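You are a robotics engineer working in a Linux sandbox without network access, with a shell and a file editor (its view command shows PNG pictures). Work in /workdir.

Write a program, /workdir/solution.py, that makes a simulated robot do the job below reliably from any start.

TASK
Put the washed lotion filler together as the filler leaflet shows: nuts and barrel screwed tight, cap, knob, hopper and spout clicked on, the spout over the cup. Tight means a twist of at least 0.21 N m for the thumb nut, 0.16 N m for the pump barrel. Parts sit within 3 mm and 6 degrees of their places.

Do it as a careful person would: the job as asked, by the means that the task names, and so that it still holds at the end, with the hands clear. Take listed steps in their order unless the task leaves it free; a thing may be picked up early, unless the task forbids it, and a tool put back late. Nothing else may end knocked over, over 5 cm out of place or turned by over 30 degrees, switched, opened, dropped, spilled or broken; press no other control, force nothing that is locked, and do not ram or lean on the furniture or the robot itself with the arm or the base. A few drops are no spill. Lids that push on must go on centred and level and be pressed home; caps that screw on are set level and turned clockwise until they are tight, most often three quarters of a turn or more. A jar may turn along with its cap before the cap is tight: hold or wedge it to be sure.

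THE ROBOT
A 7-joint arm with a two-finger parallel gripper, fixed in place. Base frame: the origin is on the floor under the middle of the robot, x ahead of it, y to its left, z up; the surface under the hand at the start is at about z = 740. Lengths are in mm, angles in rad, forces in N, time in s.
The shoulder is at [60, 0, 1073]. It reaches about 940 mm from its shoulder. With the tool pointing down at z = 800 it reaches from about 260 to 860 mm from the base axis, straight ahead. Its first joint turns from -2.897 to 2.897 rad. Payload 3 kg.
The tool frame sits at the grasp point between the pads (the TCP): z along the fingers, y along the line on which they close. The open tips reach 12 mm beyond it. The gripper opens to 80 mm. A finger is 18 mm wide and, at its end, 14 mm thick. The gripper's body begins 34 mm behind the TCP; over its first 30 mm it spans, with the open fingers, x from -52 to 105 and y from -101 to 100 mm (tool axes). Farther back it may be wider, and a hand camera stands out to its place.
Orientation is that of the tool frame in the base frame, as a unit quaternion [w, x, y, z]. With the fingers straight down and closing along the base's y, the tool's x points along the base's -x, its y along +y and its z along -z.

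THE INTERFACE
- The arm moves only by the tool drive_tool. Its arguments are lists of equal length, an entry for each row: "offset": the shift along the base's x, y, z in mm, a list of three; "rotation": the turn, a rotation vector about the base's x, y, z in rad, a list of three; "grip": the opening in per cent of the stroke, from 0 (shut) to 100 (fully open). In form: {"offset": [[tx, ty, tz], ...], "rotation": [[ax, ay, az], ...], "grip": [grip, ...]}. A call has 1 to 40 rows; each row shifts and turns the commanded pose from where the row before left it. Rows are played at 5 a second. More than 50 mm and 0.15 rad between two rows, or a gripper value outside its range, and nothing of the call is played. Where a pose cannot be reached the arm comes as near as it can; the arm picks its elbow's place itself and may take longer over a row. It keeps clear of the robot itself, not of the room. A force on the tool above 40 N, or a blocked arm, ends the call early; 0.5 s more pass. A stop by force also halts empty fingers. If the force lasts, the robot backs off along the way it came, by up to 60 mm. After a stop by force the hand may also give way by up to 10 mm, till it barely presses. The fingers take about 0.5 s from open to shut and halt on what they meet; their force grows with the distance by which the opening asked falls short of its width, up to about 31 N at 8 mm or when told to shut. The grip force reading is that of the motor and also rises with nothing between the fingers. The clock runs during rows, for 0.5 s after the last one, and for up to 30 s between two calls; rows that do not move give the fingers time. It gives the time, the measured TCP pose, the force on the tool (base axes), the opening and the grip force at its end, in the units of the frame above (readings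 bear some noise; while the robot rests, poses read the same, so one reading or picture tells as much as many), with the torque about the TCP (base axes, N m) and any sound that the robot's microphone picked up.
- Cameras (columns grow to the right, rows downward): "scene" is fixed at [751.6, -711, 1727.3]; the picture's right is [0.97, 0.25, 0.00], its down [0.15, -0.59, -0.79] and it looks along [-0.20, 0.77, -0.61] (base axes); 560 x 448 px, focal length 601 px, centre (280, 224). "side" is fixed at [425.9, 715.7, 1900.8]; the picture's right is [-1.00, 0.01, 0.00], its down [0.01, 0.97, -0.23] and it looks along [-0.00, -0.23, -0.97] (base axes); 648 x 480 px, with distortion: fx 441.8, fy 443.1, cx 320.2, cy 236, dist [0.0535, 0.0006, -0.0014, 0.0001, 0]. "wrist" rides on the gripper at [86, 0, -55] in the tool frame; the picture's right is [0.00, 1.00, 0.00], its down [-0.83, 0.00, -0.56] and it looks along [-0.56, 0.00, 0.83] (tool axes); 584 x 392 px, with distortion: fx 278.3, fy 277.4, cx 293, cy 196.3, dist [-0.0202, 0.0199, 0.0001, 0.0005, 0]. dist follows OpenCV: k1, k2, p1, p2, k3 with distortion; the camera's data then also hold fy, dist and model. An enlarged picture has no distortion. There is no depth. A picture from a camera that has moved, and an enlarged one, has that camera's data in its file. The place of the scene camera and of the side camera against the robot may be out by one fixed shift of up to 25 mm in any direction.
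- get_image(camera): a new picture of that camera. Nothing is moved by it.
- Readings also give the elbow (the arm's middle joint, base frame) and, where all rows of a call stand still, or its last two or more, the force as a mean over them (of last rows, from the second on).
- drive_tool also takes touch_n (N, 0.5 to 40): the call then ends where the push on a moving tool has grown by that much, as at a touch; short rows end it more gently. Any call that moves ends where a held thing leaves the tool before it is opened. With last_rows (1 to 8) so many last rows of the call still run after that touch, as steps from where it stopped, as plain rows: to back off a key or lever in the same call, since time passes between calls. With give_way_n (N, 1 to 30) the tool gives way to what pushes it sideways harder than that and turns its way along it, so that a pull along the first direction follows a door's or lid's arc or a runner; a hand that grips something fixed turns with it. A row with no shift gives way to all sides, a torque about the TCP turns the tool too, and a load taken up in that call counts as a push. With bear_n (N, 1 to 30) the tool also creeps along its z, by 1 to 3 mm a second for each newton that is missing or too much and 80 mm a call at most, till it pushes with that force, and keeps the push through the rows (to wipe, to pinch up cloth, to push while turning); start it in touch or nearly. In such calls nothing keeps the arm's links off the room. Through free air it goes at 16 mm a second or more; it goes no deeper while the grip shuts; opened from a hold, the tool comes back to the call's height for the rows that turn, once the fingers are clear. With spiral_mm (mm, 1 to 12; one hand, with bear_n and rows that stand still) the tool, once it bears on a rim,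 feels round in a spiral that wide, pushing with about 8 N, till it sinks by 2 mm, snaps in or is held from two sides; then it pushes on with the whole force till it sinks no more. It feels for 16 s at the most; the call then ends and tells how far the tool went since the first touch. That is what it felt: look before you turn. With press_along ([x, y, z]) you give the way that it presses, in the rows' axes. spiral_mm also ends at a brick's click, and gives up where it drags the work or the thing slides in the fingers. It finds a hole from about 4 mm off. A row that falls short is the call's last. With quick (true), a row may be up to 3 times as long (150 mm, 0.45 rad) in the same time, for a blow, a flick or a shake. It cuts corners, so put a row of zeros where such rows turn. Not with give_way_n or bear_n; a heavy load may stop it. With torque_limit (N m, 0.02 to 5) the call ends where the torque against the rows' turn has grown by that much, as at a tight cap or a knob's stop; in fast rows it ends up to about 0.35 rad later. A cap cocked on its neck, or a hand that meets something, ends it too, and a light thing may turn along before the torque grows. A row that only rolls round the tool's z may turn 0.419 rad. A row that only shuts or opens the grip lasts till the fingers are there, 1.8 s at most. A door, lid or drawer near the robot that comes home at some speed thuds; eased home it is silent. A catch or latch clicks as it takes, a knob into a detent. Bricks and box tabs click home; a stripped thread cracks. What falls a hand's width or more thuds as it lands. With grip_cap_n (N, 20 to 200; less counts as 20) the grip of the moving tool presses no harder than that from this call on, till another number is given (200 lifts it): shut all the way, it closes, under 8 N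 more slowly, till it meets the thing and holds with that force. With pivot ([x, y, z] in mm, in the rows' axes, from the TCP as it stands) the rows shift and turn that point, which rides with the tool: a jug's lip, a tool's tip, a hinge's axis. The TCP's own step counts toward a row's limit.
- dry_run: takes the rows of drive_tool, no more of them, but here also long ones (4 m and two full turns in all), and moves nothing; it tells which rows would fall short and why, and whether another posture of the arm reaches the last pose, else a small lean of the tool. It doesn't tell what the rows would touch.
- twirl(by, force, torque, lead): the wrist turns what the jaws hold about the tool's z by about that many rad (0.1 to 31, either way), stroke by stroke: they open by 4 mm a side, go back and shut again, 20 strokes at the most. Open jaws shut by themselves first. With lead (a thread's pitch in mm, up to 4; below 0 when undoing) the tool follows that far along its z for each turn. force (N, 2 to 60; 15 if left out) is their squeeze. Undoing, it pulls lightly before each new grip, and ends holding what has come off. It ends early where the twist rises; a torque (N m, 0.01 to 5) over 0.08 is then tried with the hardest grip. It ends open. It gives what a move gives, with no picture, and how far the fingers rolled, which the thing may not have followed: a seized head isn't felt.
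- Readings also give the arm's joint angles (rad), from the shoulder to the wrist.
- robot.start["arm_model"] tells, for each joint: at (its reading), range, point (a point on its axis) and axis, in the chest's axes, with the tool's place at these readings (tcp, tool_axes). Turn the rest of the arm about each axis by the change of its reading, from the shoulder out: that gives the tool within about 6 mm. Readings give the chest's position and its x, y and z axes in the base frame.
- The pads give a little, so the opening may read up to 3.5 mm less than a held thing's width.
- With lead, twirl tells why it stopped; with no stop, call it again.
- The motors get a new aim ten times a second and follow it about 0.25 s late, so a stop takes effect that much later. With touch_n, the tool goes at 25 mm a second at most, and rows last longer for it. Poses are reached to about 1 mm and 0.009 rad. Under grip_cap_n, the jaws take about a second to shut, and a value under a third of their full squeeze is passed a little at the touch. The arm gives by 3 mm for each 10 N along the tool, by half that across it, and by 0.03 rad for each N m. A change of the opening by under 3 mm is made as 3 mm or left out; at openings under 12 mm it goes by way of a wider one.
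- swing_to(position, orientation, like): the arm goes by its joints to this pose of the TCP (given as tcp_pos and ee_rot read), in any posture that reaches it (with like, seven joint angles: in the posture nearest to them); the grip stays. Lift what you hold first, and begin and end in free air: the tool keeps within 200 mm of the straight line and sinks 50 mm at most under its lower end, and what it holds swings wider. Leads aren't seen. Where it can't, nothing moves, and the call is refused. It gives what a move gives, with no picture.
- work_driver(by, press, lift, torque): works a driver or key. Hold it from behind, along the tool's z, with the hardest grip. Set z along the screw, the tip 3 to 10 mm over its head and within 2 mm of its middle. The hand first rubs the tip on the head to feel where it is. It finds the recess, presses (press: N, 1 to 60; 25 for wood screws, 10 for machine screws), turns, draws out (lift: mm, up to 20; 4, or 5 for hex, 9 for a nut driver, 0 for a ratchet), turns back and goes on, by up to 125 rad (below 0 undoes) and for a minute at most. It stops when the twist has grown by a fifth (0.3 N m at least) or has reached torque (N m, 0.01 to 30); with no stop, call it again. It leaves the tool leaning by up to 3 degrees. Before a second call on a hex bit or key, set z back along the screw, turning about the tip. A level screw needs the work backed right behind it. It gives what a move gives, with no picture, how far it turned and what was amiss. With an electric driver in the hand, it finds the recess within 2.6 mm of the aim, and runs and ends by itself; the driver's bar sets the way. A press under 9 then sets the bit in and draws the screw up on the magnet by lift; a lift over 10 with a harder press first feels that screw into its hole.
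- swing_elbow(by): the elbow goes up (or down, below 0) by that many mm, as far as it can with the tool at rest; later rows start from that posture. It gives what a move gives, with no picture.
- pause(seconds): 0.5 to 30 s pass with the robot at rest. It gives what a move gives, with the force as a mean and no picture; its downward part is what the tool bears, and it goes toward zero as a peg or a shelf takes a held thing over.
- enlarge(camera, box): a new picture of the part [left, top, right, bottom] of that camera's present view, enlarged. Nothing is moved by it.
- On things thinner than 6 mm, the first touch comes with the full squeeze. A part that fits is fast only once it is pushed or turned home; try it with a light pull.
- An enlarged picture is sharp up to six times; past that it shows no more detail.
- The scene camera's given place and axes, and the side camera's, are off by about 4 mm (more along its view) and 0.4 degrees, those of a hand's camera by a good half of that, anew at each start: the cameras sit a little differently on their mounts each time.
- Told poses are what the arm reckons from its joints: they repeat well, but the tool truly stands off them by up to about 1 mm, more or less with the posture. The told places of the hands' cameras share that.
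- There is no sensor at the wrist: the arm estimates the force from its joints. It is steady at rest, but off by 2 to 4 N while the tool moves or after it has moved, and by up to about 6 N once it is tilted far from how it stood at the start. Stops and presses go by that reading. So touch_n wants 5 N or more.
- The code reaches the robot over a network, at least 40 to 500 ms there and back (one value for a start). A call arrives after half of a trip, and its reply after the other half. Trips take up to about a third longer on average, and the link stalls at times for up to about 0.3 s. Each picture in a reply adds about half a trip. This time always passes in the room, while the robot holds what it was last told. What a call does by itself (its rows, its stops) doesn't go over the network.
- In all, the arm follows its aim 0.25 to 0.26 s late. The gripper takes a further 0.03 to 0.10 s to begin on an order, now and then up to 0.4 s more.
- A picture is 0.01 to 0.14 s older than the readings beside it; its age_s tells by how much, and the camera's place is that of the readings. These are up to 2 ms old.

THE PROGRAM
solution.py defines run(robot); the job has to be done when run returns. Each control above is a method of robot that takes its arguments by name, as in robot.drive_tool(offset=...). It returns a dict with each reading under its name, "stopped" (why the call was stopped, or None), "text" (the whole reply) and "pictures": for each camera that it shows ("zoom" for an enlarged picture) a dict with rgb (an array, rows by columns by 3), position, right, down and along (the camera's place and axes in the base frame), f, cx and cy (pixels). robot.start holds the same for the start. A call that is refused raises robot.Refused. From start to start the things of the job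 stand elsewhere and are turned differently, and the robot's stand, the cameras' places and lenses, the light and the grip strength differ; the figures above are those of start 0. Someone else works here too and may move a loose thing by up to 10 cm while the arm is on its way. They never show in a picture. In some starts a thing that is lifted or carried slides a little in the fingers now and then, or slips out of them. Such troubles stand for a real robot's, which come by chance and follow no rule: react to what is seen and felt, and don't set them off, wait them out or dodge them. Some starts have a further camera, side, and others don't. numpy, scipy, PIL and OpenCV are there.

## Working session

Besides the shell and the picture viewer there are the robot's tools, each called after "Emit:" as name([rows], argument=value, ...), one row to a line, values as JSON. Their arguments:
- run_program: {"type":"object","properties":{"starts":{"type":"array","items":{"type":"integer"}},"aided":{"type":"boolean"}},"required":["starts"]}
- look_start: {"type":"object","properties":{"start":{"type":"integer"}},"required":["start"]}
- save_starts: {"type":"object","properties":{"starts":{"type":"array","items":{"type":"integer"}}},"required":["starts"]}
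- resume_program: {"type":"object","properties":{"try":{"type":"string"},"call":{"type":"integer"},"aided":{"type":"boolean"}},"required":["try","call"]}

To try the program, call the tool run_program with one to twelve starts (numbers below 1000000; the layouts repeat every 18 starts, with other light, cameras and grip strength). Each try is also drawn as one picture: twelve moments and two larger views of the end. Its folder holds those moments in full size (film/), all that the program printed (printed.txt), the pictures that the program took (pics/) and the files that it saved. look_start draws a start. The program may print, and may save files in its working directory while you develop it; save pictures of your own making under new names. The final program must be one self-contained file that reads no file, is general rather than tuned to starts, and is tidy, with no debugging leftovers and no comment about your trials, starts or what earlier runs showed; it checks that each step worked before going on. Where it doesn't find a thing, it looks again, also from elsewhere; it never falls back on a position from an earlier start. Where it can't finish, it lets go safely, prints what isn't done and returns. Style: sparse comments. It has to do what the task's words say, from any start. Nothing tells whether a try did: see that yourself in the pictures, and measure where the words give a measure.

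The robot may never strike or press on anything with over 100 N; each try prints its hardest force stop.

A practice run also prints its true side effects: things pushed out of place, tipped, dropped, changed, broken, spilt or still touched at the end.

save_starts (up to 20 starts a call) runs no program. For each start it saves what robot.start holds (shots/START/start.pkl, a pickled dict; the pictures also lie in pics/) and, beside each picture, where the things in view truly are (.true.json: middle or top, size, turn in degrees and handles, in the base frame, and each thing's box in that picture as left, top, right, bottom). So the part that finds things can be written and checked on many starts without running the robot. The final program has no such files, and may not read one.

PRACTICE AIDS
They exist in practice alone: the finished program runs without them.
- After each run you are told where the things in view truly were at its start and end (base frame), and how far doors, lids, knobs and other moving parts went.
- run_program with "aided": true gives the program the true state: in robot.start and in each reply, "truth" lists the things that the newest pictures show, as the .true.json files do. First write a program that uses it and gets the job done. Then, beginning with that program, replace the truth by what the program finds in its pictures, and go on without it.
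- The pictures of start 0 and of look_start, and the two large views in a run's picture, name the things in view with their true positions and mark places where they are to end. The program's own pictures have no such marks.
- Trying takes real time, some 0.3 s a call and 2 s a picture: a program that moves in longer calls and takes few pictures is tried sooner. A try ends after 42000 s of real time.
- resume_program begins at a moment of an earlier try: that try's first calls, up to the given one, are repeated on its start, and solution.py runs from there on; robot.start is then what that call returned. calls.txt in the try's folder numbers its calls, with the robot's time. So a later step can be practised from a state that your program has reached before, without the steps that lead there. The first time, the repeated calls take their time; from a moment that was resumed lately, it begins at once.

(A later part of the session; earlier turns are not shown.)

Emit:
run_program(starts=[126,127,128,129,130,131,132,133,134,135,136,137], aided=true)

```text
start 126: the program ran to its end; ended at 1799 s after 806 calls; force stops 0; side effects: none; picture: runs/043_start126/film.png
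truly, at the start (base frame, mm): filler base middle [361.0, 452.0, 777.0], turned -46.0 degrees; valve block middle [213.0, 739.0, 759.0], turned -45.0 degrees; check valve middle [-35.0, 633.0, 759.0], turned 179.0 degrees; check valve middle [46.0, 601.0, 759.0], turned 134.0 degrees; gasket middle [103.0, 629.0, 755.0], turned -45.0 degrees; port cover middle [158.0, 684.0, 766.0], turned -45.0 degrees; piston middle [576.0, 221.0, 812.0], turned -45.0 degrees; dose collar middle [602.0, 112.0, 753.0], turned -135.0 degrees; drip cup middle [415.0, 220.0, 756.0], turned -117.0 degrees; hopper lid middle [501.0, 309.0, 760.0], turned -5.0 degrees; thumb nut middle [74.0, 553.0, 753.0], turned -45.0 degrees; thumb nut middle [213.0, 385.0, 748.0], turned -146.0 degrees; pump barrel middle [647.0, 292.0, 792.0], turned -45.0 degrees; barrel cap middle [498.0, 143.0, 754.0], turned -45.0 degrees; plunger knob middle [534.0, 97.0, 758.0], turned 118.0 degrees; spout middle [657.0, 210.0, 754.0], turned 82.0 degrees
truly, at the end (base frame, mm): filler base middle [361.0, 451.0, 777.0], turned -46.0 degrees; valve block middle [389.0, 479.0, 765.0], turned -46.0 degrees; check valve middle [428.0, 440.0, 777.0], turned 176.0 degrees; check valve middle [351.0, 519.0, 777.0], turned 113.0 degrees; gasket middle [390.0, 479.0, 781.0], turned -46.0 degrees; port cover middle [389.0, 480.0, 796.0], turned -46.0 degrees; piston middle [389.0, 479.0, 872.0], turned -7.0 degrees; dose collar middle [389.0, 479.0, 902.0], turned -80.0 degrees; drip cup middle [374.0, 387.0, 762.0], turned -91.0 degrees; hopper lid middle [351.0, 519.0, 911.0], turned -89.0 degrees; thumb nut middle [320.0, 551.0, 801.0], turned -62.0 degrees; thumb nut middle [459.0, 407.0, 801.0], turned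 140.0 degrees; pump barrel middle [389.0, 480.0, 841.0], turned 23.0 degrees; barrel cap middle [389.0, 480.0, 885.0], turned 32.0 degrees; plunger knob middle [389.0, 479.0, 939.0], turned 163.0 degrees; spout middle [403.0, 416.0, 827.0], turned -46.0 degrees
[599] spout: the spout is not where it was
end 806 calls 1799 s, cpu 120

start 127: the program ran to its end; ended at 2071 s after 874 calls; force stops 0; side effects: none; picture: runs/043_start127/film.png
truly, at the start (base frame, mm): filler base middle [340.0, 535.0, 777.0], turned -162.0 degrees; valve block middle [198.0, 810.0, 759.0], turned -54.0 degrees; check valve middle [-16.0, 746.0, 759.0], turned -96.0 degrees; check valve middle [-8.0, 701.0, 759.0], turned -54.0 degrees; gasket middle [72.0, 718.0, 755.0], turned -54.0 degrees; port cover middle [111.0, 787.0, 766.0], turned 117.0 degrees; piston middle [538.0, 329.0, 812.0], turned -45.0 degrees; dose collar middle [537.0, 243.0, 753.0], turned -168.0 degrees; drip cup middle [401.0, 303.0, 756.0], turned 138.0 degrees; hopper lid middle [448.0, 375.0, 760.0], turned 155.0 degrees; thumb nut middle [32.0, 646.0, 753.0], turned -54.0 degrees; thumb nut middle [87.0, 573.0, 753.0], turned -107.0 degrees; pump barrel middle [571.0, 379.0, 764.0], turned 53.0 degrees; barrel cap middle [460.0, 251.0, 754.0], turned -45.0 degrees; plunger knob middle [603.0, 325.0, 758.0], turned 132.0 degrees; spout middle [643.0, 288.0, 754.0], turned -145.0 degrees
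truly, at the end (base frame, mm): filler base middle [340.0, 535.0, 777.0], turned -163.0 degrees; valve block middle [353.0, 497.0, 765.0], turned -163.0 degrees; check valve middle [404.0, 513.0, 777.0], turned -149.0 degrees; check valve middle [300.0, 480.0, 777.0], turned -84.0 degrees; gasket middle [352.0, 497.0, 781.0], turned -163.0 degrees; port cover middle [352.0, 496.0, 796.0], turned -163.0 degrees; piston middle [352.0, 496.0, 872.0], turned -15.0 degrees; dose collar middle [351.0, 495.0, 902.0], turned -150.0 degrees; drip cup middle [277.0, 552.0, 762.0], turned -167.0 degrees; hopper lid middle [405.0, 512.0, 911.0], turned -96.0 degrees; thumb nut middle [447.0, 526.0, 801.0], turned -156.0 degrees; thumb nut middle [256.0, 467.0, 801.0], turned 167.0 degrees; pump barrel middle [352.0, 496.0, 841.0], turned -6.0 degrees; barrel cap middle [352.0, 496.0, 885.0], turned -5.0 degrees; plunger knob middle [352.0, 496.0, 939.0], turned -120.0 degrees; spout middle [289.0, 512.0, 827.0], turned -162.0 degrees
[148] gasket: the gasket does not sit in its place
end 874 calls 2071 s, cpu 94

start 128: the program ran to its end; ended at 2724 s after 961 calls; force stops 4, the hardest at 51 N; side effects: none; picture: runs/043_start128/film.png
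truly, at the start (base frame, mm): filler base middle [336.0, 392.0, 777.0], turned -47.0 degrees; valve block middle [257.0, 763.0, 759.0], turned -45.0 degrees; check valve middle [-6.0, 670.0, 759.0], turned -50.0 degrees; check valve middle [90.0, 626.0, 759.0], turned 47.0 degrees; gasket middle [146.0, 653.0, 755.0], turned -45.0 degrees; port cover middle [202.0, 708.0, 766.0], turned -45.0 degrees; piston middle [609.0, 258.0, 812.0], turned -45.0 degrees; dose collar middle [631.0, 185.0, 753.0], turned 137.0 degrees; drip cup middle [452.0, 252.0, 756.0], turned -71.0 degrees; hopper lid middle [540.0, 320.0, 760.0], turned -45.0 degrees; thumb nut middle [129.0, 554.0, 753.0], turned -164.0 degrees; thumb nut middle [207.0, 492.0, 751.0], turned 56.0 degrees; pump barrel middle [672.0, 334.0, 764.0], turned 67.0 degrees; barrel cap middle [543.0, 148.0, 754.0], turned 76.0 degrees; plunger knob middle [620.0, 127.0, 758.0], turned -168.0 degrees; spout middle [708.0, 283.0, 754.0], turned -179.0 degrees
truly, at the end (base frame, mm): filler base middle [338.0, 390.0, 777.0], turned -47.0 degrees; valve block middle [368.0, 416.0, 765.0], turned -46.0 degrees; check valve middle [329.0, 457.0, 777.0], turned -85.0 degrees; check valve middle [406.0, 377.0, 777.0], turned 60.0 degrees; gasket middle [368.0, 417.0, 781.0], turned -46.0 degrees; port cover middle [367.0, 418.0, 801.0], turned -47.0 degrees; piston middle [609.0, 258.0, 812.0], turned -45.0 degrees; dose collar middle [631.0, 185.0, 753.0], turned 137.0 degrees; drip cup middle [452.0, 252.0, 756.0], turned -71.0 degrees; hopper lid middle [540.0, 320.0, 760.0], turned -45.0 degrees; thumb nut middle [299.0, 490.0, 803.0], turned 154.0 degrees; thumb nut middle [435.0, 344.0, 812.0], turned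 111.0 degrees; pump barrel middle [672.0, 334.0, 764.0], turned 67.0 degrees; barrel cap middle [543.0, 148.0, 754.0], turned 76.0 degrees; plunger knob middle [620.0, 127.0, 758.0], turned -168.0 degrees; spout middle [708.0, 283.0, 754.0], turned -179.0 degrees
[97] valve 2: the valve 2 is not where it was
[189] gasket: the gasket does not sit in its place
[463] nut 2: the arm stopped on its way: stopped in row 15: the force on the tool passed its limit at 51 N (the readings are from after the stop); the commanded pose is now the measured one
[556] nut 2: the nut 2 did not come tight: None
[629] nut 2: the arm stopped on its way: stopped in row 15: the force on the tool passed its limit at 43 N (the readings are from after the stop); the commanded pose is now the measured one
[663] nut 2: the fingers met something beside the nut 2
[697] nut 2: the fingers met something beside the nut 2
[773] nut 2: the arm stopped on its way: stopped in row 15: the force on the tool passed its limit at 40 N (the readings are from after the stop); the commanded pose is now the measured one
[807] nut 2: the fingers met something beside the nut 2
[892] nut 2: the arm stopped on its way: stopped in row 16: the force on the tool passed its limit at 43 N (the readings are from after the stop); the commanded pose is now the measured one
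[925] nut 2: the fingers met something beside the nut 2
[957] nut 2: the fingers met something beside the nut 2
[957] Stopped: gave up on the nut 2. Not done: nut 2, barrel, piston, cap, collar, knob, cup, spout, hopper, lid.
end 961 calls 2724 s, cpu 124

start 129: the program ran to its end; ended at 3478 s after 1281 calls; force stops 1, the hardest at 60 N; side effects: none; picture: runs/043_start129/film.png
truly, at the start (base frame, mm): filler base middle [405.0, 477.0, 777.0], turned -43.0 degrees; valve block middle [232.0, 771.0, 759.0], turned -45.0 degrees; check valve middle [9.0, 682.0, 759.0], turned 59.0 degrees; check valve middle [45.0, 633.0, 759.0], turned -45.0 degrees; gasket middle [122.0, 661.0, 755.0], turned -45.0 degrees; port cover middle [174.0, 732.0, 766.0], turned 137.0 degrees; piston middle [609.0, 258.0, 812.0], turned -45.0 degrees; dose collar middle [666.0, 165.0, 753.0], turned 88.0 degrees; drip cup middle [455.0, 251.0, 756.0], turned 57.0 degrees; hopper lid middle [540.0, 344.0, 760.0], turned 137.0 degrees; thumb nut middle [91.0, 611.0, 753.0], turned 120.0 degrees; thumb nut middle [250.0, 426.0, 748.0], turned -25.0 degrees; pump barrel middle [696.0, 281.0, 764.0], turned 47.0 degrees; barrel cap middle [531.0, 180.0, 754.0], turned -45.0 degrees; plunger knob middle [623.0, 135.0, 758.0], turned 25.0 degrees; spout middle [750.0, 225.0, 752.0], turned -151.0 degrees
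truly, at the end (base frame, mm): filler base middle [406.0, 476.0, 777.0], turned -42.0 degrees; valve block middle [433.0, 506.0, 765.0], turned -43.0 degrees; check valve middle [474.0, 469.0, 777.0], turned 62.0 degrees; check valve middle [392.0, 542.0, 777.0], turned -96.0 degrees; gasket middle [433.0, 506.0, 781.0], turned -43.0 degrees; port cover middle [433.0, 505.0, 796.0], turned -42.0 degrees; piston middle [433.0, 504.0, 872.0], turned -22.0 degrees; dose collar middle [433.0, 505.0, 902.0], turned 43.0 degrees; drip cup middle [423.0, 414.0, 762.0], turned 90.0 degrees; hopper lid middle [541.0, 343.0, 760.0], turned 138.0 degrees; thumb nut middle [507.0, 438.0, 801.0], turned 22.0 degrees; thumb nut middle [359.0, 573.0, 801.0], turned -15.0 degrees; pump barrel middle [433.0, 505.0, 841.0], turned -78.0 degrees; barrel cap middle [433.0, 505.0, 885.0], turned 13.0 degrees; plunger knob middle [433.0, 504.0, 939.0], turned 28.0 degrees; spout middle [505.0, 234.0, 754.0], turned 119.0 degrees
[544] knob: the knob is not where it was
[664] spout: the spout is not where it was
[713] spout: the fingers met something beside the spout
[760] spout: the fingers met something beside the spout
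[836] spout: the cover is not where it was
[909] spout: the cover is not where it was
[983] spout: the cover is not where it was
[1053] spout: the cover is not where it was
[1123] spout: the cover is not where it was
[1194] spout: the cover is not where it was
[1267] spout: the cover is not where it was
[1267] Stopped: gave up on the spout. Not done: spout, hopper, lid.
end 1281 calls 3478 s, cpu 639

start 130: the program ran to its end; ended at 2394 s after 1005 calls; force stops 0; side effects: none; picture: runs/043_start130/film.png
truly, at the start (base frame, mm): filler base middle [381.0, 467.0, 777.0], turned -53.0 degrees; valve block middle [221.0, 728.0, 759.0], turned -45.0 degrees; check valve middle [-31.0, 645.0, 759.0], turned 93.0 degrees; check valve middle [41.0, 604.0, 759.0], turned 143.0 degrees; gasket middle [111.0, 617.0, 755.0], turned -45.0 degrees; port cover middle [166.0, 672.0, 766.0], turned -45.0 degrees; piston middle [578.0, 225.0, 812.0], turned -46.0 degrees; dose collar middle [587.0, 128.0, 753.0], turned 145.0 degrees; drip cup middle [435.0, 214.0, 756.0], turned -46.0 degrees; hopper lid middle [510.0, 288.0, 760.0], turned -46.0 degrees; thumb nut middle [54.0, 536.0, 753.0], turned 14.0 degrees; thumb nut middle [220.0, 382.0, 748.0], turned 69.0 degrees; pump barrel middle [630.0, 256.0, 764.0], turned 104.0 degrees; barrel cap middle [500.0, 121.0, 754.0], turned 65.0 degrees; plunger knob middle [580.0, 65.0, 758.0], turned -46.0 degrees; spout middle [686.0, 158.0, 752.0], turned -95.0 degrees
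truly, at the end (base frame, mm): filler base middle [381.0, 466.0, 777.0], turned -53.0 degrees; valve block middle [413.0, 491.0, 765.0], turned -53.0 degrees; check valve middle [447.0, 447.0, 777.0], turned 61.0 degrees; check valve middle [380.0, 535.0, 777.0], turned 119.0 degrees; gasket middle [413.0, 491.0, 781.0], turned -53.0 degrees; port cover middle [413.0, 490.0, 796.0], turned -53.0 degrees; piston middle [413.0, 490.0, 872.0], turned -25.0 degrees; dose collar middle [413.0, 490.0, 902.0], turned -179.0 degrees; drip cup middle [386.0, 401.0, 762.0], turned -23.0 degrees; hopper lid middle [381.0, 534.0, 911.0], turned -115.0 degrees; thumb nut middle [473.0, 410.0, 801.0], turned -54.0 degrees; thumb nut middle [352.0, 570.0, 801.0], turned 61.0 degrees; pump barrel middle [413.0, 490.0, 841.0], turned -7.0 degrees; barrel cap middle [413.0, 490.0, 885.0], turned 108.0 degrees; plunger knob middle [413.0, 490.0, 939.0], turned 1.0 degrees; spout middle [419.0, 426.0, 827.0], turned -53.0 degrees
[624] spout: the fingers met something beside the spout
[672] spout: the fingers shut to 27 mm on the spout
[720] spout: the fingers shut to 27 mm on the spout
[767] spout: the fingers shut to 27 mm on the spout
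end 1005 calls 2394 s, cpu 242

start 131: the program ran to its end; ended at 2036 s after 849 calls; force stops 0; side effects: none; picture: runs/043_start131/film.png
truly, at the start (base frame, mm): filler base middle [567.0, 162.0, 777.0], turned -95.0 degrees; valve block middle [669.0, 482.0, 759.0], turned -85.0 degrees; check valve middle [436.0, 553.0, 759.0], turned -100.0 degrees; check valve middle [437.0, 498.0, 759.0], turned -85.0 degrees; gasket middle [514.0, 470.0, 755.0], turned -85.0 degrees; port cover middle [591.0, 476.0, 766.0], turned -85.0 degrees; piston middle [563.0, -148.0, 812.0], turned -90.0 degrees; dose collar middle [579.0, -202.0, 753.0], turned 3.0 degrees; drip cup middle [453.0, -56.0, 756.0], turned -90.0 degrees; hopper lid middle [535.0, -36.0, 760.0], turned -50.0 degrees; thumb nut middle [443.0, 430.0, 753.0], turned -85.0 degrees; thumb nut middle [430.0, 216.0, 748.0], turned 104.0 degrees; pump barrel middle [666.0, -177.0, 764.0], turned -160.0 degrees; barrel cap middle [453.0, -198.0, 754.0], turned 52.0 degrees; plunger knob middle [523.0, -230.0, 758.0], turned -1.0 degrees; spout middle [660.0, -294.0, 755.0], turned -107.0 degrees
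truly, at the end (base frame, mm): filler base middle [567.0, 162.0, 777.0], turned -95.0 degrees; valve block middle [607.0, 159.0, 765.0], turned -95.0 degrees; check valve middle [602.0, 104.0, 777.0], turned -117.0 degrees; check valve middle [612.0, 214.0, 777.0], turned -109.0 degrees; gasket middle [606.0, 159.0, 781.0], turned -95.0 degrees; port cover middle [607.0, 158.0, 796.0], turned -95.0 degrees; piston middle [606.0, 158.0, 872.0], turned -67.0 degrees; dose collar middle [606.0, 158.0, 902.0], turned 24.0 degrees; drip cup middle [527.0, 111.0, 762.0], turned -69.0 degrees; hopper lid middle [612.0, 213.0, 911.0], turned 2.0 degrees; thumb nut middle [616.0, 258.0, 801.0], turned -102.0 degrees; thumb nut middle [598.0, 59.0, 801.0], turned 15.0 degrees; pump barrel middle [607.0, 158.0, 841.0], turned -114.0 degrees; barrel cap middle [607.0, 158.0, 885.0], turned 110.0 degrees; plunger knob middle [606.0, 158.0, 939.0], turned 43.0 degrees; spout middle [567.0, 107.0, 827.0], turned -95.0 degrees
[159] gasket: the gasket does not sit in its place
end 849 calls 2036 s, cpu 83

start 132: the program ran to its end; ended at 1893 s after 837 calls; force stops 0; side effects: none; picture: runs/043_start132/film.png
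truly, at the start (base frame, mm): filler base middle [511.0, 204.0, 777.0], turned 37.0 degrees; valve block middle [678.0, 540.0, 759.0], turned -83.0 degrees; check valve middle [440.0, 586.0, 759.0], turned -179.0 degrees; check valve middle [425.0, 530.0, 759.0], turned 165.0 degrees; gasket middle [523.0, 522.0, 755.0], turned -83.0 degrees; port cover middle [601.0, 531.0, 766.0], turned -83.0 degrees; piston middle [563.0, -98.0, 812.0], turned -90.0 degrees; dose collar middle [586.0, -215.0, 753.0], turned 38.0 degrees; drip cup middle [453.0, -6.0, 756.0], turned -90.0 degrees; hopper lid middle [558.0, -6.0, 760.0], turned -90.0 degrees; thumb nut middle [454.0, 479.0, 753.0], turned -83.0 degrees; thumb nut middle [470.0, 390.0, 753.0], turned 103.0 degrees; pump barrel middle [641.0, -89.0, 764.0], turned 36.0 degrees; barrel cap middle [453.0, -98.0, 754.0], turned -90.0 degrees; plunger knob middle [456.0, -229.0, 758.0], turned -91.0 degrees; spout middle [627.0, -161.0, 754.0], turned -180.0 degrees
truly, at the end (base frame, mm): filler base middle [510.0, 204.0, 777.0], turned 37.0 degrees; valve block middle [485.0, 236.0, 765.0], turned 37.0 degrees; check valve middle [441.0, 203.0, 777.0], turned 141.0 degrees; check valve middle [529.0, 269.0, 777.0], turned 144.0 degrees; gasket middle [487.0, 236.0, 781.0], turned -143.0 degrees; port cover middle [485.0, 236.0, 796.0], turned 37.0 degrees; piston middle [485.0, 236.0, 872.0], turned -53.0 degrees; dose collar middle [486.0, 236.0, 902.0], turned -11.0 degrees; drip cup middle [575.0, 210.0, 762.0], turned -136.0 degrees; hopper lid middle [442.0, 204.0, 911.0], turned -60.0 degrees; thumb nut middle [406.0, 175.0, 801.0], turned -125.0 degrees; thumb nut middle [565.0, 297.0, 801.0], turned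 29.0 degrees; pump barrel middle [485.0, 236.0, 841.0], turned 18.0 degrees; barrel cap middle [485.0, 236.0, 885.0], turned -53.0 degrees; plunger knob middle [485.0, 236.0, 939.0], turned -38.0 degrees; spout middle [550.0, 243.0, 827.0], turned 38.0 degrees
[368] barrel: the barrel is not where it was
[683] spout: the spout is not home
end 837 calls 1893 s, cpu 127

start 133: the program ran to its end; ended at 1694 s after 767 calls; force stops 0; side effects: none; picture: runs/043_start133/film.png
truly, at the start (base frame, mm): filler base middle [369.0, 516.0, 777.0], turned -52.0 degrees; valve block middle [214.0, 801.0, 759.0], turned -50.0 degrees; check valve middle [-3.0, 738.0, 759.0], turned -51.0 degrees; check valve middle [1.0, 665.0, 759.0], turned -109.0 degrees; gasket middle [95.0, 699.0, 755.0], turned -50.0 degrees; port cover middle [155.0, 750.0, 766.0], turned -50.0 degrees; piston middle [589.0, 274.0, 812.0], turned -47.0 degrees; dose collar middle [627.0, 183.0, 753.0], turned -47.0 degrees; drip cup middle [454.0, 260.0, 756.0], turned -132.0 degrees; hopper lid middle [522.0, 337.0, 760.0], turned -47.0 degrees; thumb nut middle [61.0, 626.0, 753.0], turned -50.0 degrees; thumb nut middle [181.0, 498.0, 748.0], turned 104.0 degrees; pump barrel middle [644.0, 327.0, 764.0], turned 72.0 degrees; barrel cap middle [509.0, 198.0, 754.0], turned -47.0 degrees; plunger knob middle [611.0, 133.0, 758.0], turned -67.0 degrees; spout middle [689.0, 217.0, 754.0], turned -169.0 degrees
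truly, at the end (base frame, mm): filler base middle [368.0, 516.0, 777.0], turned -52.0 degrees; valve block middle [400.0, 540.0, 765.0], turned -52.0 degrees; check valve middle [434.0, 497.0, 777.0], turned -83.0 degrees; check valve middle [366.0, 585.0, 777.0], turned -134.0 degrees; gasket middle [399.0, 541.0, 781.0], turned -52.0 degrees; port cover middle [400.0, 540.0, 796.0], turned -52.0 degrees; piston middle [400.0, 541.0, 872.0], turned -17.0 degrees; dose collar middle [400.0, 541.0, 902.0], turned -101.0 degrees; drip cup middle [375.0, 450.0, 762.0], turned -115.0 degrees; hopper lid middle [366.0, 584.0, 911.0], turned -117.0 degrees; thumb nut middle [461.0, 461.0, 801.0], turned -87.0 degrees; thumb nut middle [339.0, 619.0, 801.0], turned 88.0 degrees; pump barrel middle [400.0, 540.0, 841.0], turned 176.0 degrees; barrel cap middle [400.0, 540.0, 885.0], turned -11.0 degrees; plunger knob middle [400.0, 541.0, 939.0], turned -29.0 degrees; spout middle [406.0, 476.0, 827.0], turned -53.0 degrees
[270] nut 2: the nut 2 is not where it was
end 767 calls 1694 s, cpu 86

start 134: the program ran to its end; ended at 1852 s after 757 calls; force stops 0; side effects: none; picture: runs/043_start134/film.png
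truly, at the start (base frame, mm): filler base middle [325.0, 470.0, 777.0], turned 65.0 degrees; valve block middle [237.0, 801.0, 759.0], turned -49.0 degrees; check valve middle [-2.0, 725.0, 759.0], turned -49.0 degrees; check valve middle [17.0, 667.0, 759.0], turned 25.0 degrees; gasket middle [120.0, 699.0, 755.0], turned -49.0 degrees; port cover middle [179.0, 750.0, 766.0], turned -49.0 degrees; piston middle [573.0, 293.0, 812.0], turned -45.0 degrees; dose collar middle [601.0, 158.0, 753.0], turned 119.0 degrees; drip cup middle [440.0, 262.0, 756.0], turned 45.0 degrees; hopper lid middle [518.0, 371.0, 760.0], turned 42.0 degrees; thumb nut middle [70.0, 640.0, 753.0], turned 107.0 degrees; thumb nut middle [255.0, 609.0, 751.0], turned -172.0 degrees; pump barrel middle [626.0, 351.0, 764.0], turned 86.0 degrees; barrel cap middle [496.0, 216.0, 754.0], turned -45.0 degrees; plunger knob middle [539.0, 174.0, 758.0], turned 45.0 degrees; spout middle [653.0, 265.0, 754.0], turned 27.0 degrees
truly, at the end (base frame, mm): filler base middle [324.0, 470.0, 777.0], turned 65.0 degrees; valve block middle [287.0, 486.0, 765.0], turned 65.0 degrees; check valve middle [310.0, 536.0, 777.0], turned -84.0 degrees; check valve middle [264.0, 436.0, 777.0], turned -7.0 degrees; gasket middle [287.0, 486.0, 781.0], turned -115.0 degrees; port cover middle [288.0, 487.0, 796.0], turned 65.0 degrees; piston middle [287.0, 487.0, 872.0], turned -7.0 degrees; dose collar middle [287.0, 487.0, 902.0], turned -159.0 degrees; drip cup middle [378.0, 506.0, 762.0], turned -8.0 degrees; hopper lid middle [265.0, 437.0, 911.0], turned 66.0 degrees; thumb nut middle [245.0, 396.0, 801.0], turned 56.0 degrees; thumb nut middle [329.0, 577.0, 801.0], turned 101.0 degrees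; pump barrel middle [288.0, 487.0, 841.0], turned -21.0 degrees; barrel cap middle [288.0, 487.0, 885.0], turned -12.0 degrees; plunger knob middle [287.0, 487.0, 939.0], turned 88.0 degrees; spout middle [342.0, 522.0, 827.0], turned 65.0 degrees
[145] gasket: the gasket does not sit in its place
end 757 calls 1852 s, cpu 92

start 135: the program ran to its end; ended at 1718 s after 733 calls; force stops 0; side effects: none; picture: runs/043_start135/film.png
truly, at the start (base frame, mm): filler base middle [381.0, 485.0, 777.0], turned -135.0 degrees; valve block middle [243.0, 850.0, 759.0], turned -42.0 degrees; check valve middle [19.0, 752.0, 759.0], turned 72.0 degrees; check valve middle [65.0, 701.0, 759.0], turned -42.0 degrees; gasket middle [139.0, 734.0, 755.0], turned -42.0 degrees; port cover middle [191.0, 792.0, 766.0], turned -42.0 degrees; piston middle [604.0, 339.0, 812.0], turned -44.0 degrees; dose collar middle [631.0, 268.0, 753.0], turned 35.0 degrees; drip cup middle [461.0, 324.0, 756.0], turned -44.0 degrees; hopper lid middle [559.0, 390.0, 760.0], turned -11.0 degrees; thumb nut middle [116.0, 656.0, 753.0], turned -42.0 degrees; thumb nut middle [322.0, 648.0, 748.0], turned 22.0 degrees; pump barrel middle [692.0, 361.0, 764.0], turned 46.0 degrees; barrel cap middle [527.0, 260.0, 754.0], turned -44.0 degrees; plunger knob middle [607.0, 177.0, 758.0], turned -24.0 degrees; spout middle [676.0, 300.0, 754.0], turned 137.0 degrees
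truly, at the end (base frame, mm): filler base middle [381.0, 485.0, 777.0], turned -135.0 degrees; valve block middle [409.0, 457.0, 765.0], turned 45.0 degrees; check valve middle [449.0, 496.0, 777.0], turned 16.0 degrees; check valve middle [370.0, 419.0, 777.0], turned -85.0 degrees; gasket middle [409.0, 457.0, 781.0], turned -136.0 degrees; port cover middle [410.0, 457.0, 796.0], turned -135.0 degrees; piston middle [604.0, 339.0, 812.0], turned -44.0 degrees; dose collar middle [631.0, 268.0, 753.0], turned 35.0 degrees; drip cup middle [461.0, 324.0, 756.0], turned -44.0 degrees; hopper lid middle [559.0, 390.0, 760.0], turned -11.0 degrees; thumb nut middle [145.0, 640.0, 753.0], turned -49.0 degrees; thumb nut middle [332.0, 636.0, 748.0], turned 27.0 degrees; pump barrel middle [692.0, 361.0, 764.0], turned 46.0 degrees; barrel cap middle [527.0, 260.0, 754.0], turned -44.0 degrees; plunger knob middle [607.0, 177.0, 758.0], turned -24.0 degrees; spout middle [676.0, 300.0, 754.0], turned 137.0 degrees
[97] valve 1: the valve 1 is not where it was
[295] nut 1: the fingers met something beside the nut 1
[343] nut 1: the fingers shut to 34 mm on the nut 1
[390] nut 1: the fingers shut to 33 mm on the nut 1
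[437] nut 1: the fingers shut to 34 mm on the nut 1
[485] nut 1: the fingers shut to 33 mm on the nut 1
[534] nut 1: the fingers shut to 33 mm on the nut 1
[580] nut 1: the fingers met something beside the nut 1
[628] nut 1: the fingers shut to 34 mm on the nut 1
[676] nut 1: the fingers shut to 33 mm on the nut 1
[730] nut 1: the fingers shut to 34 mm on the nut 1
[730] Stopped: gave up on the nut 1. Not done: nut 1, nut 2, barrel, piston, cap, collar, knob, cup, spout, hopper, lid.
end 733 calls 1718 s, cpu 255

start 136: the program ran to its end; ended at 1636 s after 720 calls; force stops 0; side effects: none; picture: runs/043_start136/film.png
truly, at the start (base frame, mm): filler base middle [335.0, 491.0, 777.0], turned -51.0 degrees; valve block middle [186.0, 763.0, 759.0], turned -45.0 degrees; check valve middle [-71.0, 669.0, 759.0], turned -107.0 degrees; check valve middle [-1.0, 624.0, 759.0], turned -45.0 degrees; gasket middle [76.0, 653.0, 755.0], turned -45.0 degrees; port cover middle [131.0, 708.0, 766.0], turned -45.0 degrees; piston middle [541.0, 244.0, 812.0], turned -51.0 degrees; dose collar middle [543.0, 142.0, 753.0], turned 95.0 degrees; drip cup middle [384.0, 246.0, 756.0], turned 94.0 degrees; hopper lid middle [454.0, 322.0, 760.0], turned 91.0 degrees; thumb nut middle [47.0, 576.0, 753.0], turned -45.0 degrees; thumb nut middle [184.0, 421.0, 748.0], turned -91.0 degrees; pump barrel middle [599.0, 285.0, 764.0], turned 82.0 degrees; barrel cap middle [456.0, 175.0, 754.0], turned -51.0 degrees; plunger knob middle [514.0, 103.0, 758.0], turned -51.0 degrees; spout middle [638.0, 202.0, 754.0], turned -171.0 degrees
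truly, at the end (base frame, mm): filler base middle [335.0, 490.0, 777.0], turned -51.0 degrees; valve block middle [365.0, 515.0, 765.0], turned 129.0 degrees; check valve middle [331.0, 558.0, 777.0], turned -145.0 degrees; check valve middle [400.0, 472.0, 777.0], turned -88.0 degrees; gasket middle [366.0, 515.0, 781.0], turned -51.0 degrees; port cover middle [366.0, 515.0, 796.0], turned -51.0 degrees; piston middle [366.0, 515.0, 872.0], turned -28.0 degrees; dose collar middle [366.0, 515.0, 902.0], turned 145.0 degrees; drip cup middle [342.0, 426.0, 762.0], turned 110.0 degrees; hopper lid middle [332.0, 558.0, 911.0], turned 159.0 degrees; thumb nut middle [428.0, 437.0, 801.0], turned -67.0 degrees; thumb nut middle [303.0, 593.0, 801.0], turned -143.0 degrees; pump barrel middle [366.0, 515.0, 841.0], turned -17.0 degrees; barrel cap middle [366.0, 515.0, 885.0], turned -23.0 degrees; plunger knob middle [366.0, 515.0, 939.0], turned -14.0 degrees; spout middle [373.0, 451.0, 827.0], turned -51.0 degrees
end 720 calls 1636 s, cpu 70

start 137: the program ran to its end; ended at 1844 s after 778 calls; force stops 0; side effects: none; picture: runs/043_start137/film.png
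truly, at the start (base frame, mm): filler base middle [597.0, 113.0, 777.0], turned -92.0 degrees; valve block middle [655.0, 406.0, 759.0], turned -90.0 degrees; check valve middle [407.0, 524.0, 759.0], turned -67.0 degrees; check valve middle [422.0, 472.0, 759.0], turned 3.0 degrees; gasket middle [499.0, 406.0, 755.0], turned -90.0 degrees; port cover middle [577.0, 406.0, 766.0], turned -90.0 degrees; piston middle [563.0, -198.0, 812.0], turned -90.0 degrees; dose collar middle [505.0, -277.0, 753.0], turned 114.0 degrees; drip cup middle [455.0, -208.0, 756.0], turned 87.0 degrees; hopper lid middle [536.0, -104.0, 760.0], turned 143.0 degrees; thumb nut middle [425.0, 372.0, 753.0], turned -90.0 degrees; thumb nut middle [425.0, 306.0, 753.0], turned -90.0 degrees; pump barrel middle [663.0, -198.0, 792.0], turned -90.0 degrees; barrel cap middle [575.0, -283.0, 754.0], turned -30.0 degrees; plunger knob middle [453.0, -329.0, 758.0], turned 103.0 degrees; spout middle [636.0, -316.0, 756.0], turned -58.0 degrees
truly, at the end (base frame, mm): filler base middle [596.0, 113.0, 777.0], turned -93.0 degrees; valve block middle [637.0, 111.0, 765.0], turned 88.0 degrees; check valve middle [635.0, 56.0, 777.0], turned -91.0 degrees; check valve middle [639.0, 166.0, 777.0], turned -28.0 degrees; gasket middle [636.0, 111.0, 781.0], turned -93.0 degrees; port cover middle [637.0, 111.0, 796.0], turned -93.0 degrees; piston middle [637.0, 111.0, 872.0], turned -62.0 degrees; dose collar middle [637.0, 111.0, 902.0], turned 59.0 degrees; drip cup middle [559.0, 60.0, 762.0], turned 123.0 degrees; hopper lid middle [639.0, 167.0, 911.0], turned 93.0 degrees; thumb nut middle [641.0, 211.0, 801.0], turned -114.0 degrees; thumb nut middle [632.0, 11.0, 801.0], turned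 -178.0 degrees; pump barrel middle [637.0, 111.0, 841.0], turned -22.0 degrees; barrel cap middle [637.0, 111.0, 885.0], turned 28.0 degrees; plunger knob middle [637.0, 111.0, 939.0], turned 130.0 degrees; spout middle [600.0, 58.0, 827.0], turned -93.0 degrees
end 778 calls 1844 s, cpu 72
```

```bash
cd /workdir; W=175 python3 dev/brief.py 043_start128 043_start135 | cut -c1-200 | grep -v "survey: stray \[\] " | head -90
```

```text
##### 043_start128 layout 2
 97 valve 2: sight valve 2 [89.25 625.43 744.72] z[0. 0. 100.] yaw97.4 moved [0. 0.02 -0.04] score 0.48 seen 1.00
 97 valve 2: !! valve 2: the valve 2 is not where it was
 124 valve 2: survey: stray ['valve 2'] missing [] valve 2 [14.61 684.42 744.99] z[0. 0. 100.] yaw97.6
 184 gasket: sink gap 2.12 off [-0.08 0.37] [1.5 -0.6 4.9]
 189 gasket: confirm gasket [-0.35 -0.19 6.14] [-0.16 3.9 0.33] score 0.97 seen 0.68
 189 gasket: confirm gasket [-0.35 -0.19 6.14] [-0.16 3.9 0.33] score 0.97 seen 0.68
 189 gasket: !! gasket: the gasket does not sit in its place
 268 cover: sink gap 9.04 off [0.7 -0. ] [-1.3 1.8 -2.4]
 269 cover: sink gap 9.04 off [0.9 0.3] [-0.1 1.5 -1.8]
 368 nut 2: sink gap 3.40 off [0.07 0.11] [-1.2 2.5 -1.4]
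 369 nut 2: sink gap 3.30 off [0.07 0.01] [-1.7 2.7 -1.4]
 371 nut 2: sink gap 3.21 off [-0.77 -0.7 ] [1.1 0.8 -1.8]
 386 nut 2: sink gap 2.94 off [-0.32 0.45] [1.7 2.4 0.7]
 387 nut 2: sink gap 2.94 off [-0.32 0.44] [2.1 1.1 1.8]
 389 nut 2: sink gap 2.95 off [-0.6 -0.88] [0.9 -0.1 1.4]
 404 nut 2: sink gap 3.02 off [0.34 0.09] [0.6 -2.2 2.6]
 405 nut 2: sink gap 3.02 off [0.44 0.09] [1.1 -1.7 2.3]
 463 nut 2: FORCE limit at 51 N drive_tool {} | ft_force: [0.1, -0.6, 
 463 nut 2: !! nut 2: the arm stopped on its way: stopped in row 15: the force on the tool passed its limit at 51 N (the readings are from after the stop); the commanded pose is now the m
 556 nut 2: !! nut 2: the nut 2 did not come tight: None
 629 nut 2: FORCE limit at 43 N drive_tool {} | ft_force: [0.6, 0.3, -
 629 nut 2: !! nut 2: the arm stopped on its way: stopped in row 15: the force on the tool passed its limit at 43 N (the readings are from after the stop); the commanded pose is now the m
 663 nut 2: !! nut 2: the fingers met something beside the nut 2
 697 nut 2: !! nut 2: the fingers met something beside the nut 2
 773 nut 2: FORCE limit at 40 N drive_tool {} | ft_force: [-1.0, 0.8, 
 773 nut 2: !! nut 2: the arm stopped on its way: stopped in row 15: the force on the tool passed its limit at 40 N (the readings are from after the stop); the commanded pose is now the m
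 807 nut 2: !! nut 2: the fingers met something beside the nut 2
 892 nut 2: FORCE limit at 43 N drive_tool {} | ft_force: [1.0, -0.2, 
 892 nut 2: !! nut 2: the arm stopped on its way: stopped in row 16: the force on the tool passed its limit at 43 N (the readings are from after the stop); the commanded pose is now the m
 925 nut 2: !! nut 2: the fingers met something beside the nut 2
 957 nut 2: !! nut 2: the fingers met something beside the nut 2
 957 nut 2: !! Stopped: gave up on the nut 2. Not done: nut 2, barrel, piston, cap, collar, knob, cup, spout, hopper, lid.
    nut 1:33rad | end 961 calls 2724 s, cpu 124
##### 043_start135 layout 9
 31 : doubtful barrel 0.70 [725.03 327.97 763.73] z[-72.92 68.43 0. ] yaw46.8 | 0.26 [391.46 -362.38 739.99] z[0. 0. 100.] yaw-31.5 | 0.18 [298.82 505.55 751. ] z[0. 0. 100.] yaw3.6
 33 block: plan block merit 0.00 seat None
 49 block: plan block merit 0.03 seat [-18. , 0. , 30.99], 0.6, [12.0, 12.0], [0.03]
 97 valve 1: sight valve 1 [66.46 695.37 744.83] z[0. 0. 100.] yaw60.2 moved [0.43 -3.67 -0.16] score 0.07 seen 1.00
 97 valve 1: !! valve 1: the valve 1 is not where it was
 125 valve 1: survey: stray ['cover', 'gasket', 'valve 1', 'valve 2', 'nut 2'] missing [] cover [225.95 772.81 752.94] z[0. 0. 100.] yaw-48.3 gasket [167.93 721.13 752.93] z[0. 0. 100.] yaw
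 242 gasket: in hand gasket [0.13 -0.04 4.76] [-0.06 -0.06 0.03] score 0.97 seen 0.56
 295 nut 1: !! nut 1: the fingers met something beside the nut 1
 343 nut 1: !! nut 1: the fingers shut to 34 mm on the nut 1
 388 nut 1: gripped nut 1 32.6 27.2 off [0.36 -0.88 2.8 ] [-1.44 -1.3 5.62]
 390 nut 1: !! nut 1: the fingers shut to 33 mm on the nut 1
 437 nut 1: !! nut 1: the fingers shut to 34 mm on the nut 1
 485 nut 1: !! nut 1: the fingers shut to 33 mm on the nut 1
 532 nut 1: gripped nut 1 32.6 26.9 off [0.03 -0.97 2.73] [-0.81 -2.22 5.14]
 534 nut 1: !! nut 1: the fingers shut to 33 mm on the nut 1
 580 nut 1: !! nut 1: the fingers met something beside the nut 1
 626 nut 1: gripped nut 1 34.3 27.0 off [0.8 -0.86 2.89] [-0.12 -3.8 6.32]
 628 nut 1: !! nut 1: the fingers shut to 34 mm on the nut 1
 674 nut 1: gripped nut 1 32.6 27.2 off [0.02 -1.32 2.71] [-0.26 -3. 4.6 ]
 676 nut 1: !! nut 1: the fingers shut to 33 mm on the nut 1
 730 nut 1: !! nut 1: the fingers shut to 34 mm on the nut 1
 730 nut 1: !! Stopped: gave up on the nut 1. Not done: nut 1, nut 2, barrel, piston, cap, collar, knob, cup, spout, hopper, lid.
     | end 733 calls 1718 s, cpu 255
```

```bash
cd /workdir && awk -F'[][ ]+' '$2>=232 && $2<=345' runs/043_start128/log.txt | grep -v "travel\|trim" | cut -c1-200 | head -60; echo; awk -F'[][ ]+' '$2>=283 && $2<=392' runs/043_start135/log.txt | grep -v "travel\|trim" | cut -c1-200 | head -50
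```

```text
[232 394s]   in hand gasket [0.16 0.05 0.13] [-0.07  0.12  0.6 ] score 0.98 seen 0.56
[237 400s]   target base [  -3. -110.   50.] [110.  -3.  50.] moved [0.38 0.89 0.19] yaw -46.82 score 0.85 seen 0.44
[239 402s]   in hand gasket [-0.   -0.04  0.01] [-0.04 -0.01  0.04] score 0.95 seen 0.56
[243 408s]   sink gap 0.02 off [-0.26  0.11] [0.5 1.2 1.4]
[247 414s]   confirm gasket [ 0.72 -0.15 -0.63] [ 0.01 -0.08 -0.03] score 0.99 seen 0.61
[247 414s]    truth gasket [365.0, 419.0, 781.0] [779.0, 783.0] yaw -47.0 tilt 0 
[247 414s] == mark cover cpu 59
[247 414s] plan cover merit 0.93 seat (array([ 0. ,  0. , 24.8]), 0.0, [12.000000000000004, 12.000000000000004], [0.93])
[251 421s]   sight cover [201.13 706.79 752.17] z[  0.   0. 100.] yaw-44.9 moved [-0.21  1.12 -0.75] score 0.92 seen 0.84
[253 424s]   sight cover [201.12 706.87 752.04] z[  0.   0. 100.] yaw-44.9 moved [-0.01  0.08 -0.13] score 0.92 seen 0.83
[256 430s]   gripped cover 27.5 26.0 off [0.19 0.   0.02] [-0.82 -1.04  0.82]
[258 432s]   in hand cover [ 0.06 -0.09 -0.03] [-0.22  0.1   0.35] score 0.88 seen 0.61
[264 441s]   target base [ -2. -72.  20.] [72. -2. 20.] moved [ 0.01 -0.25 -0.25] yaw -46.76 score 0.88 seen 0.39
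[266 442s]   in hand cover [-0.02  0.01  0.02] [0.14 0.02 0.03] score 0.89 seen 0.61
[268 446s]    > drive_tool {'touch_n': 7} | ft_force: [-1.3, 1.8, -2.4] opening: 27.5 stopped in row 7: the force on the tool changed by as much as was asked; the commanded pose now lies on the row's 
[268 446s]   sink gap 9.04 off [ 0.7 -0. ] [-1.3  1.8 -2.4]
[269 448s]    > drive_tool {'touch_n': 12} | ft_force: [-0.1, 1.5, -1.8] opening: 27.5 stopped in row 2: the force on the tool changed by as much as was asked; the commanded pose now lies on the row's
[269 448s]   sink gap 9.04 off [0.9 0.3] [-0.1  1.5 -1.8]
[270 451s]    > drive_tool {'bear_n': 9, 'spiral_mm': 3} | ft_force: [0.1, 0.3, 1.0] mean force: [0.44, 0.5, 4.66] opening: 27.5 the tool went since the first touch: [-1.6, 0.1, -10.1] stopped in row 
[271 452s]   sink gap -1.15 off [-0.44  0.47] [-1.  -1.3  4.9]
[275 457s]   confirm cover [ 0.24 -0.33 -0.1 ] [ 0.71 -0.55  0.1 ] score 0.88 seen 0.79
[275 457s]    truth cover [364.0, 419.0, 796.0] [783.0, 809.0] yaw -47.0 tilt 0 
[275 457s] == mark nut 1 cpu 61
[275 457s] plan nut 1 merit 0.99 seat (array([ 0.,  0., 15.]), 0.0, [12.0, 12.0], [0.99])
[279 465s]   sight nut 1 [127.92 553.73 745.46] z[  0.   0. 100.] yaw124.3 moved [-0.8   1.67  0.44] score 0.87 seen 1.00
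[281 468s]   sight nut 1 [128.08 554.33 744.47] z[  0.   0. 100.] yaw124.3 moved [ 0.17  0.6  -0.99] score 0.85 seen 1.00
[285 474s]   gripped nut 1 29.2 26.3 off [ 0.23 -0.27  0.23] [0.22 0.31 1.86]
[287 476s]   in hand nut 1 [ 0.31 -0.05  0.21] [-0.1   0.24  0.  ] score 0.91 seen 0.79
[291 481s]   target base [-49.  52.  20.] [52. 49. 20.] moved [ 0.32  0.96 -0.38] yaw -46.76 score 0.88 seen 0.10
[293 483s]   in hand nut 1 [ 0.02 -0.01 -0.01] [-0.04  0.1   0.  ] score 0.91 seen 0.79
[296 487s]    > drive_tool {'touch_n': 7} | ft_force: [0.5, 0.5, 1.6] opening: 29.2 stopped in row 4: the force on the tool changed by as much as was asked; the commanded pose now lies on the row's li
[296 487s]   sink gap -0.24 off [-0.44  0.34] [0.5 0.5 1.6]
[300 492s]   confirm nut 1 [ 0.02 -0.52  0.32] [ 0.02 -0.03  0.  ] score 0.88 seen 1.00
[300 492s]    truth nut [296.0, 493.0, 809.0] [800.0, 817.0] yaw -155.0 tilt 0 
[300 492s]    truth nut [207.0, 492.0, 751.0] [737.0, 765.0] yaw 57.0 tilt 19 
[300 492s]   sector 21 stroke 1.8
[306 509s]   twirl rolled 1.8 dq7 1.67 [-0.66 -0.94 -0.01] 2
[308 521s]   twirl rolled 3.6 dq7 1.63 [-0.76 -0.34 -0.11] 2
[310 532s]   twirl rolled 5.4 dq7 1.61 [-0.66 -1.84  0.19] 2
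[312 543s]   twirl rolled 7.2 dq7 1.58 [-0.36 -0.44 -1.21] 2
[314 554s]   twirl rolled 9.0 dq7 1.58 [-0.36 -0.74 -1.21] 2
[316 566s]   twirl rolled 10.8 dq7 1.58 [-0.36 -0.34 -1.21] 2
[318 577s]   twirl rolled 12.6 dq7 1.58 [-0.36 -0.54 -3.11] 2
[320 588s]   twirl rolled 14.4 dq7 1.57 [-0.36 -0.74 -2.91] 2
[322 599s]   twirl rolled 16.2 dq7 1.58 [-0.26 -0.74 -3.01] 2
[324 611s]   twirl rolled 18.0 dq7 1.58 [-0.56 -0.64 -3.41] 2
[326 622s]   twirl rolled 19.8 dq7 1.58 [-0.56 -0.54 -3.51] 2
[328 634s]   twirl rolled 21.6 dq7 1.57 [-0.56  0.06 -3.71] 2
[330 645s]   twirl rolled 23.4 dq7 1.59 [-0.56 -0.54 -4.41] 2
[332 656s]   twirl rolled 25.2 dq7 1.59 [-0.66 -0.94 -4.31] 2
[334 667s]   twirl rolled 27.0 dq7 1.58 [-0.36 -0.74 -4.81] 2
[336 678s]   twirl rolled 28.8 dq7 1.58 [-0.46 -0.24 -4.31] 2
[338 690s]   twirl rolled 30.6 dq7 1.59 [-0.56 -0.14 -6.01] 2
[340 701s]   twirl rolled 32.4 dq7 1.57 [-0.66 -0.84 -6.41] 2
[342 720s]    > twirl {'by': np.float64(1.8000000000000018), 'force': 15, 'torque': 0.3, 'lead': 1.25} | ft_force: [1.2, 1.4, 1.1] mean force: [1.29, 1.33, 1.01] opening: 45.9 fingers rolled: 0.925 st
[342 720s]   twirl rolled 33.3 dq7 0.25 [-0.66 -0.24 -6.71] 2
[344 722s]   confirm nut 1 [ 0.59 -0.58  1.08] [ 0.1  -0.01  0.  ] score 0.85 seen 0.78
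[344 722s]    truth nut [296.0, 492.0, 802.0] [794.0, 811.0] yaw 123.0 tilt 0 
[344 722s]    truth nut [207.0, 492.0, 751.0] [737.0, 765.0] yaw 57.0 tilt 19 
[344 722s] == mark nut 2 cpu 63

[284 636s]   confirm cover [-0.26  0.25 -0.27] [-0.04 -0.2   0.03] score 0.93 seen 0.77
[284 636s]    truth cover [410.0, 457.0, 796.0] [783.0, 809.0] yaw -135.0 tilt 0 
[284 636s] == mark nut 1 cpu 94
[284 636s] plan nut 1 merit 0.99 seat (array([ 0.,  0., 15.]), 0.0, [12.0, 12.0], [0.99])
[288 645s]   sight nut 1 [322.4  646.45 740.19] z[  0.   0. 100.] yaw146.6 moved [-1.62  1.    0.2 ] score 0.87 seen 1.00
[290 649s]   sight nut 1 [322.4  646.79 739.64] z[  0.   0. 100.] yaw146.6 moved [ 0.    0.34 -0.55] score 0.85 seen 1.00
[293 655s]    > drive_tool {'touch_n': 10} | ft_force: [-0.5, -1.2, 0.6] opening: 40.5 stopped in row 6: the force on the tool changed by as much as was asked; the commanded pose now lies on the row's
[295 659s] !! nut 1: the fingers met something beside the nut 1
[323 703s]   base 0.61 -> 0.84 [0.26 2.18 0.17] 0.04
[323 703s] survey: stray [] missing []
[330 730s]    identify 0.00:0.70 0.00:0.70 0.00:0.70 0.00:0.70 0.00:0.70 0.00:0.70 0.00:0.70
[330 730s]   examine nut 1 [324.23 645.46 739.99] 3 views: [322.52 646.81 740.04] z[ -0.  -0. 100.] yaw-178.8 score 0.70 seen 1.00
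[330 730s]    truth nut [134.0, 649.0, 753.0] [745.0, 762.0] yaw -48.0 tilt 0 
[330 730s]    truth nut [323.0, 647.0, 748.0] [740.0, 757.0] yaw 23.0 tilt 0 
[333 748s] plan nut 1 merit 0.99 seat (array([ 0.,  0., 15.]), 0.0, [12.0, 12.0], [0.99])
[336 756s]   sight nut 1 [322.38 646.95 740.33] z[ -0.  -0. 100.] yaw-178.8 moved [-0.15  0.15  0.29] score 0.86 seen 1.00
[338 760s]   sight nut 1 [322.65 647.3  739.58] z[ -0.  -0. 100.] yaw-178.8 moved [ 0.27  0.35 -0.75] score 0.84 seen 1.00
[341 770s]   gripped nut 1 33.7 27.4 off [ 0.17 -0.57  2.28] [-1.38 -1.81  6.76]
[343 776s] !! nut 1: the fingers shut to 34 mm on the nut 1
[370 818s]   base 0.80 -> 0.81 [ 0.27 -0.03  0.01] 0.01
[370 818s] survey: stray [] missing []
[377 845s]    identify 0.00:0.71 0.00:0.71 0.00:0.72 0.00:0.71 0.00:0.72 0.00:0.71 0.00:0.72
[377 845s]   examine nut 1 [325.7  642.17 739.99] 3 views: [324.17 643.69 739.75] z[  0.   0. 100.] yaw-90.2 score 0.72 seen 1.00
[377 845s]    truth nut [136.0, 647.0, 753.0] [745.0, 762.0] yaw -49.0 tilt 0 
[377 845s]    truth nut [325.0, 644.0, 748.0] [740.0, 757.0] yaw 26.0 tilt 0 
[380 861s] plan nut 1 merit 0.98 seat (array([ 0.,  0., 15.]), 0.0, [12.0, 12.0], [0.98])
[383 869s]   sight nut 1 [324.1  644.17 740.09] z[  0.   0. 100.] yaw-90.2 moved [-0.07  0.48  0.34] score 0.86 seen 1.00
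[385 872s]   sight nut 1 [324.44 644.31 739.47] z[  0.   0. 100.] yaw-90.2 moved [ 0.33  0.14 -0.63] score 0.83 seen 1.00
[388 883s]   gripped nut 1 32.6 27.2 off [ 0.36 -0.88  2.8 ] [-1.44 -1.3   5.62]
[390 888s] !! nut 1: the fingers shut to 33 mm on the nut 1
```

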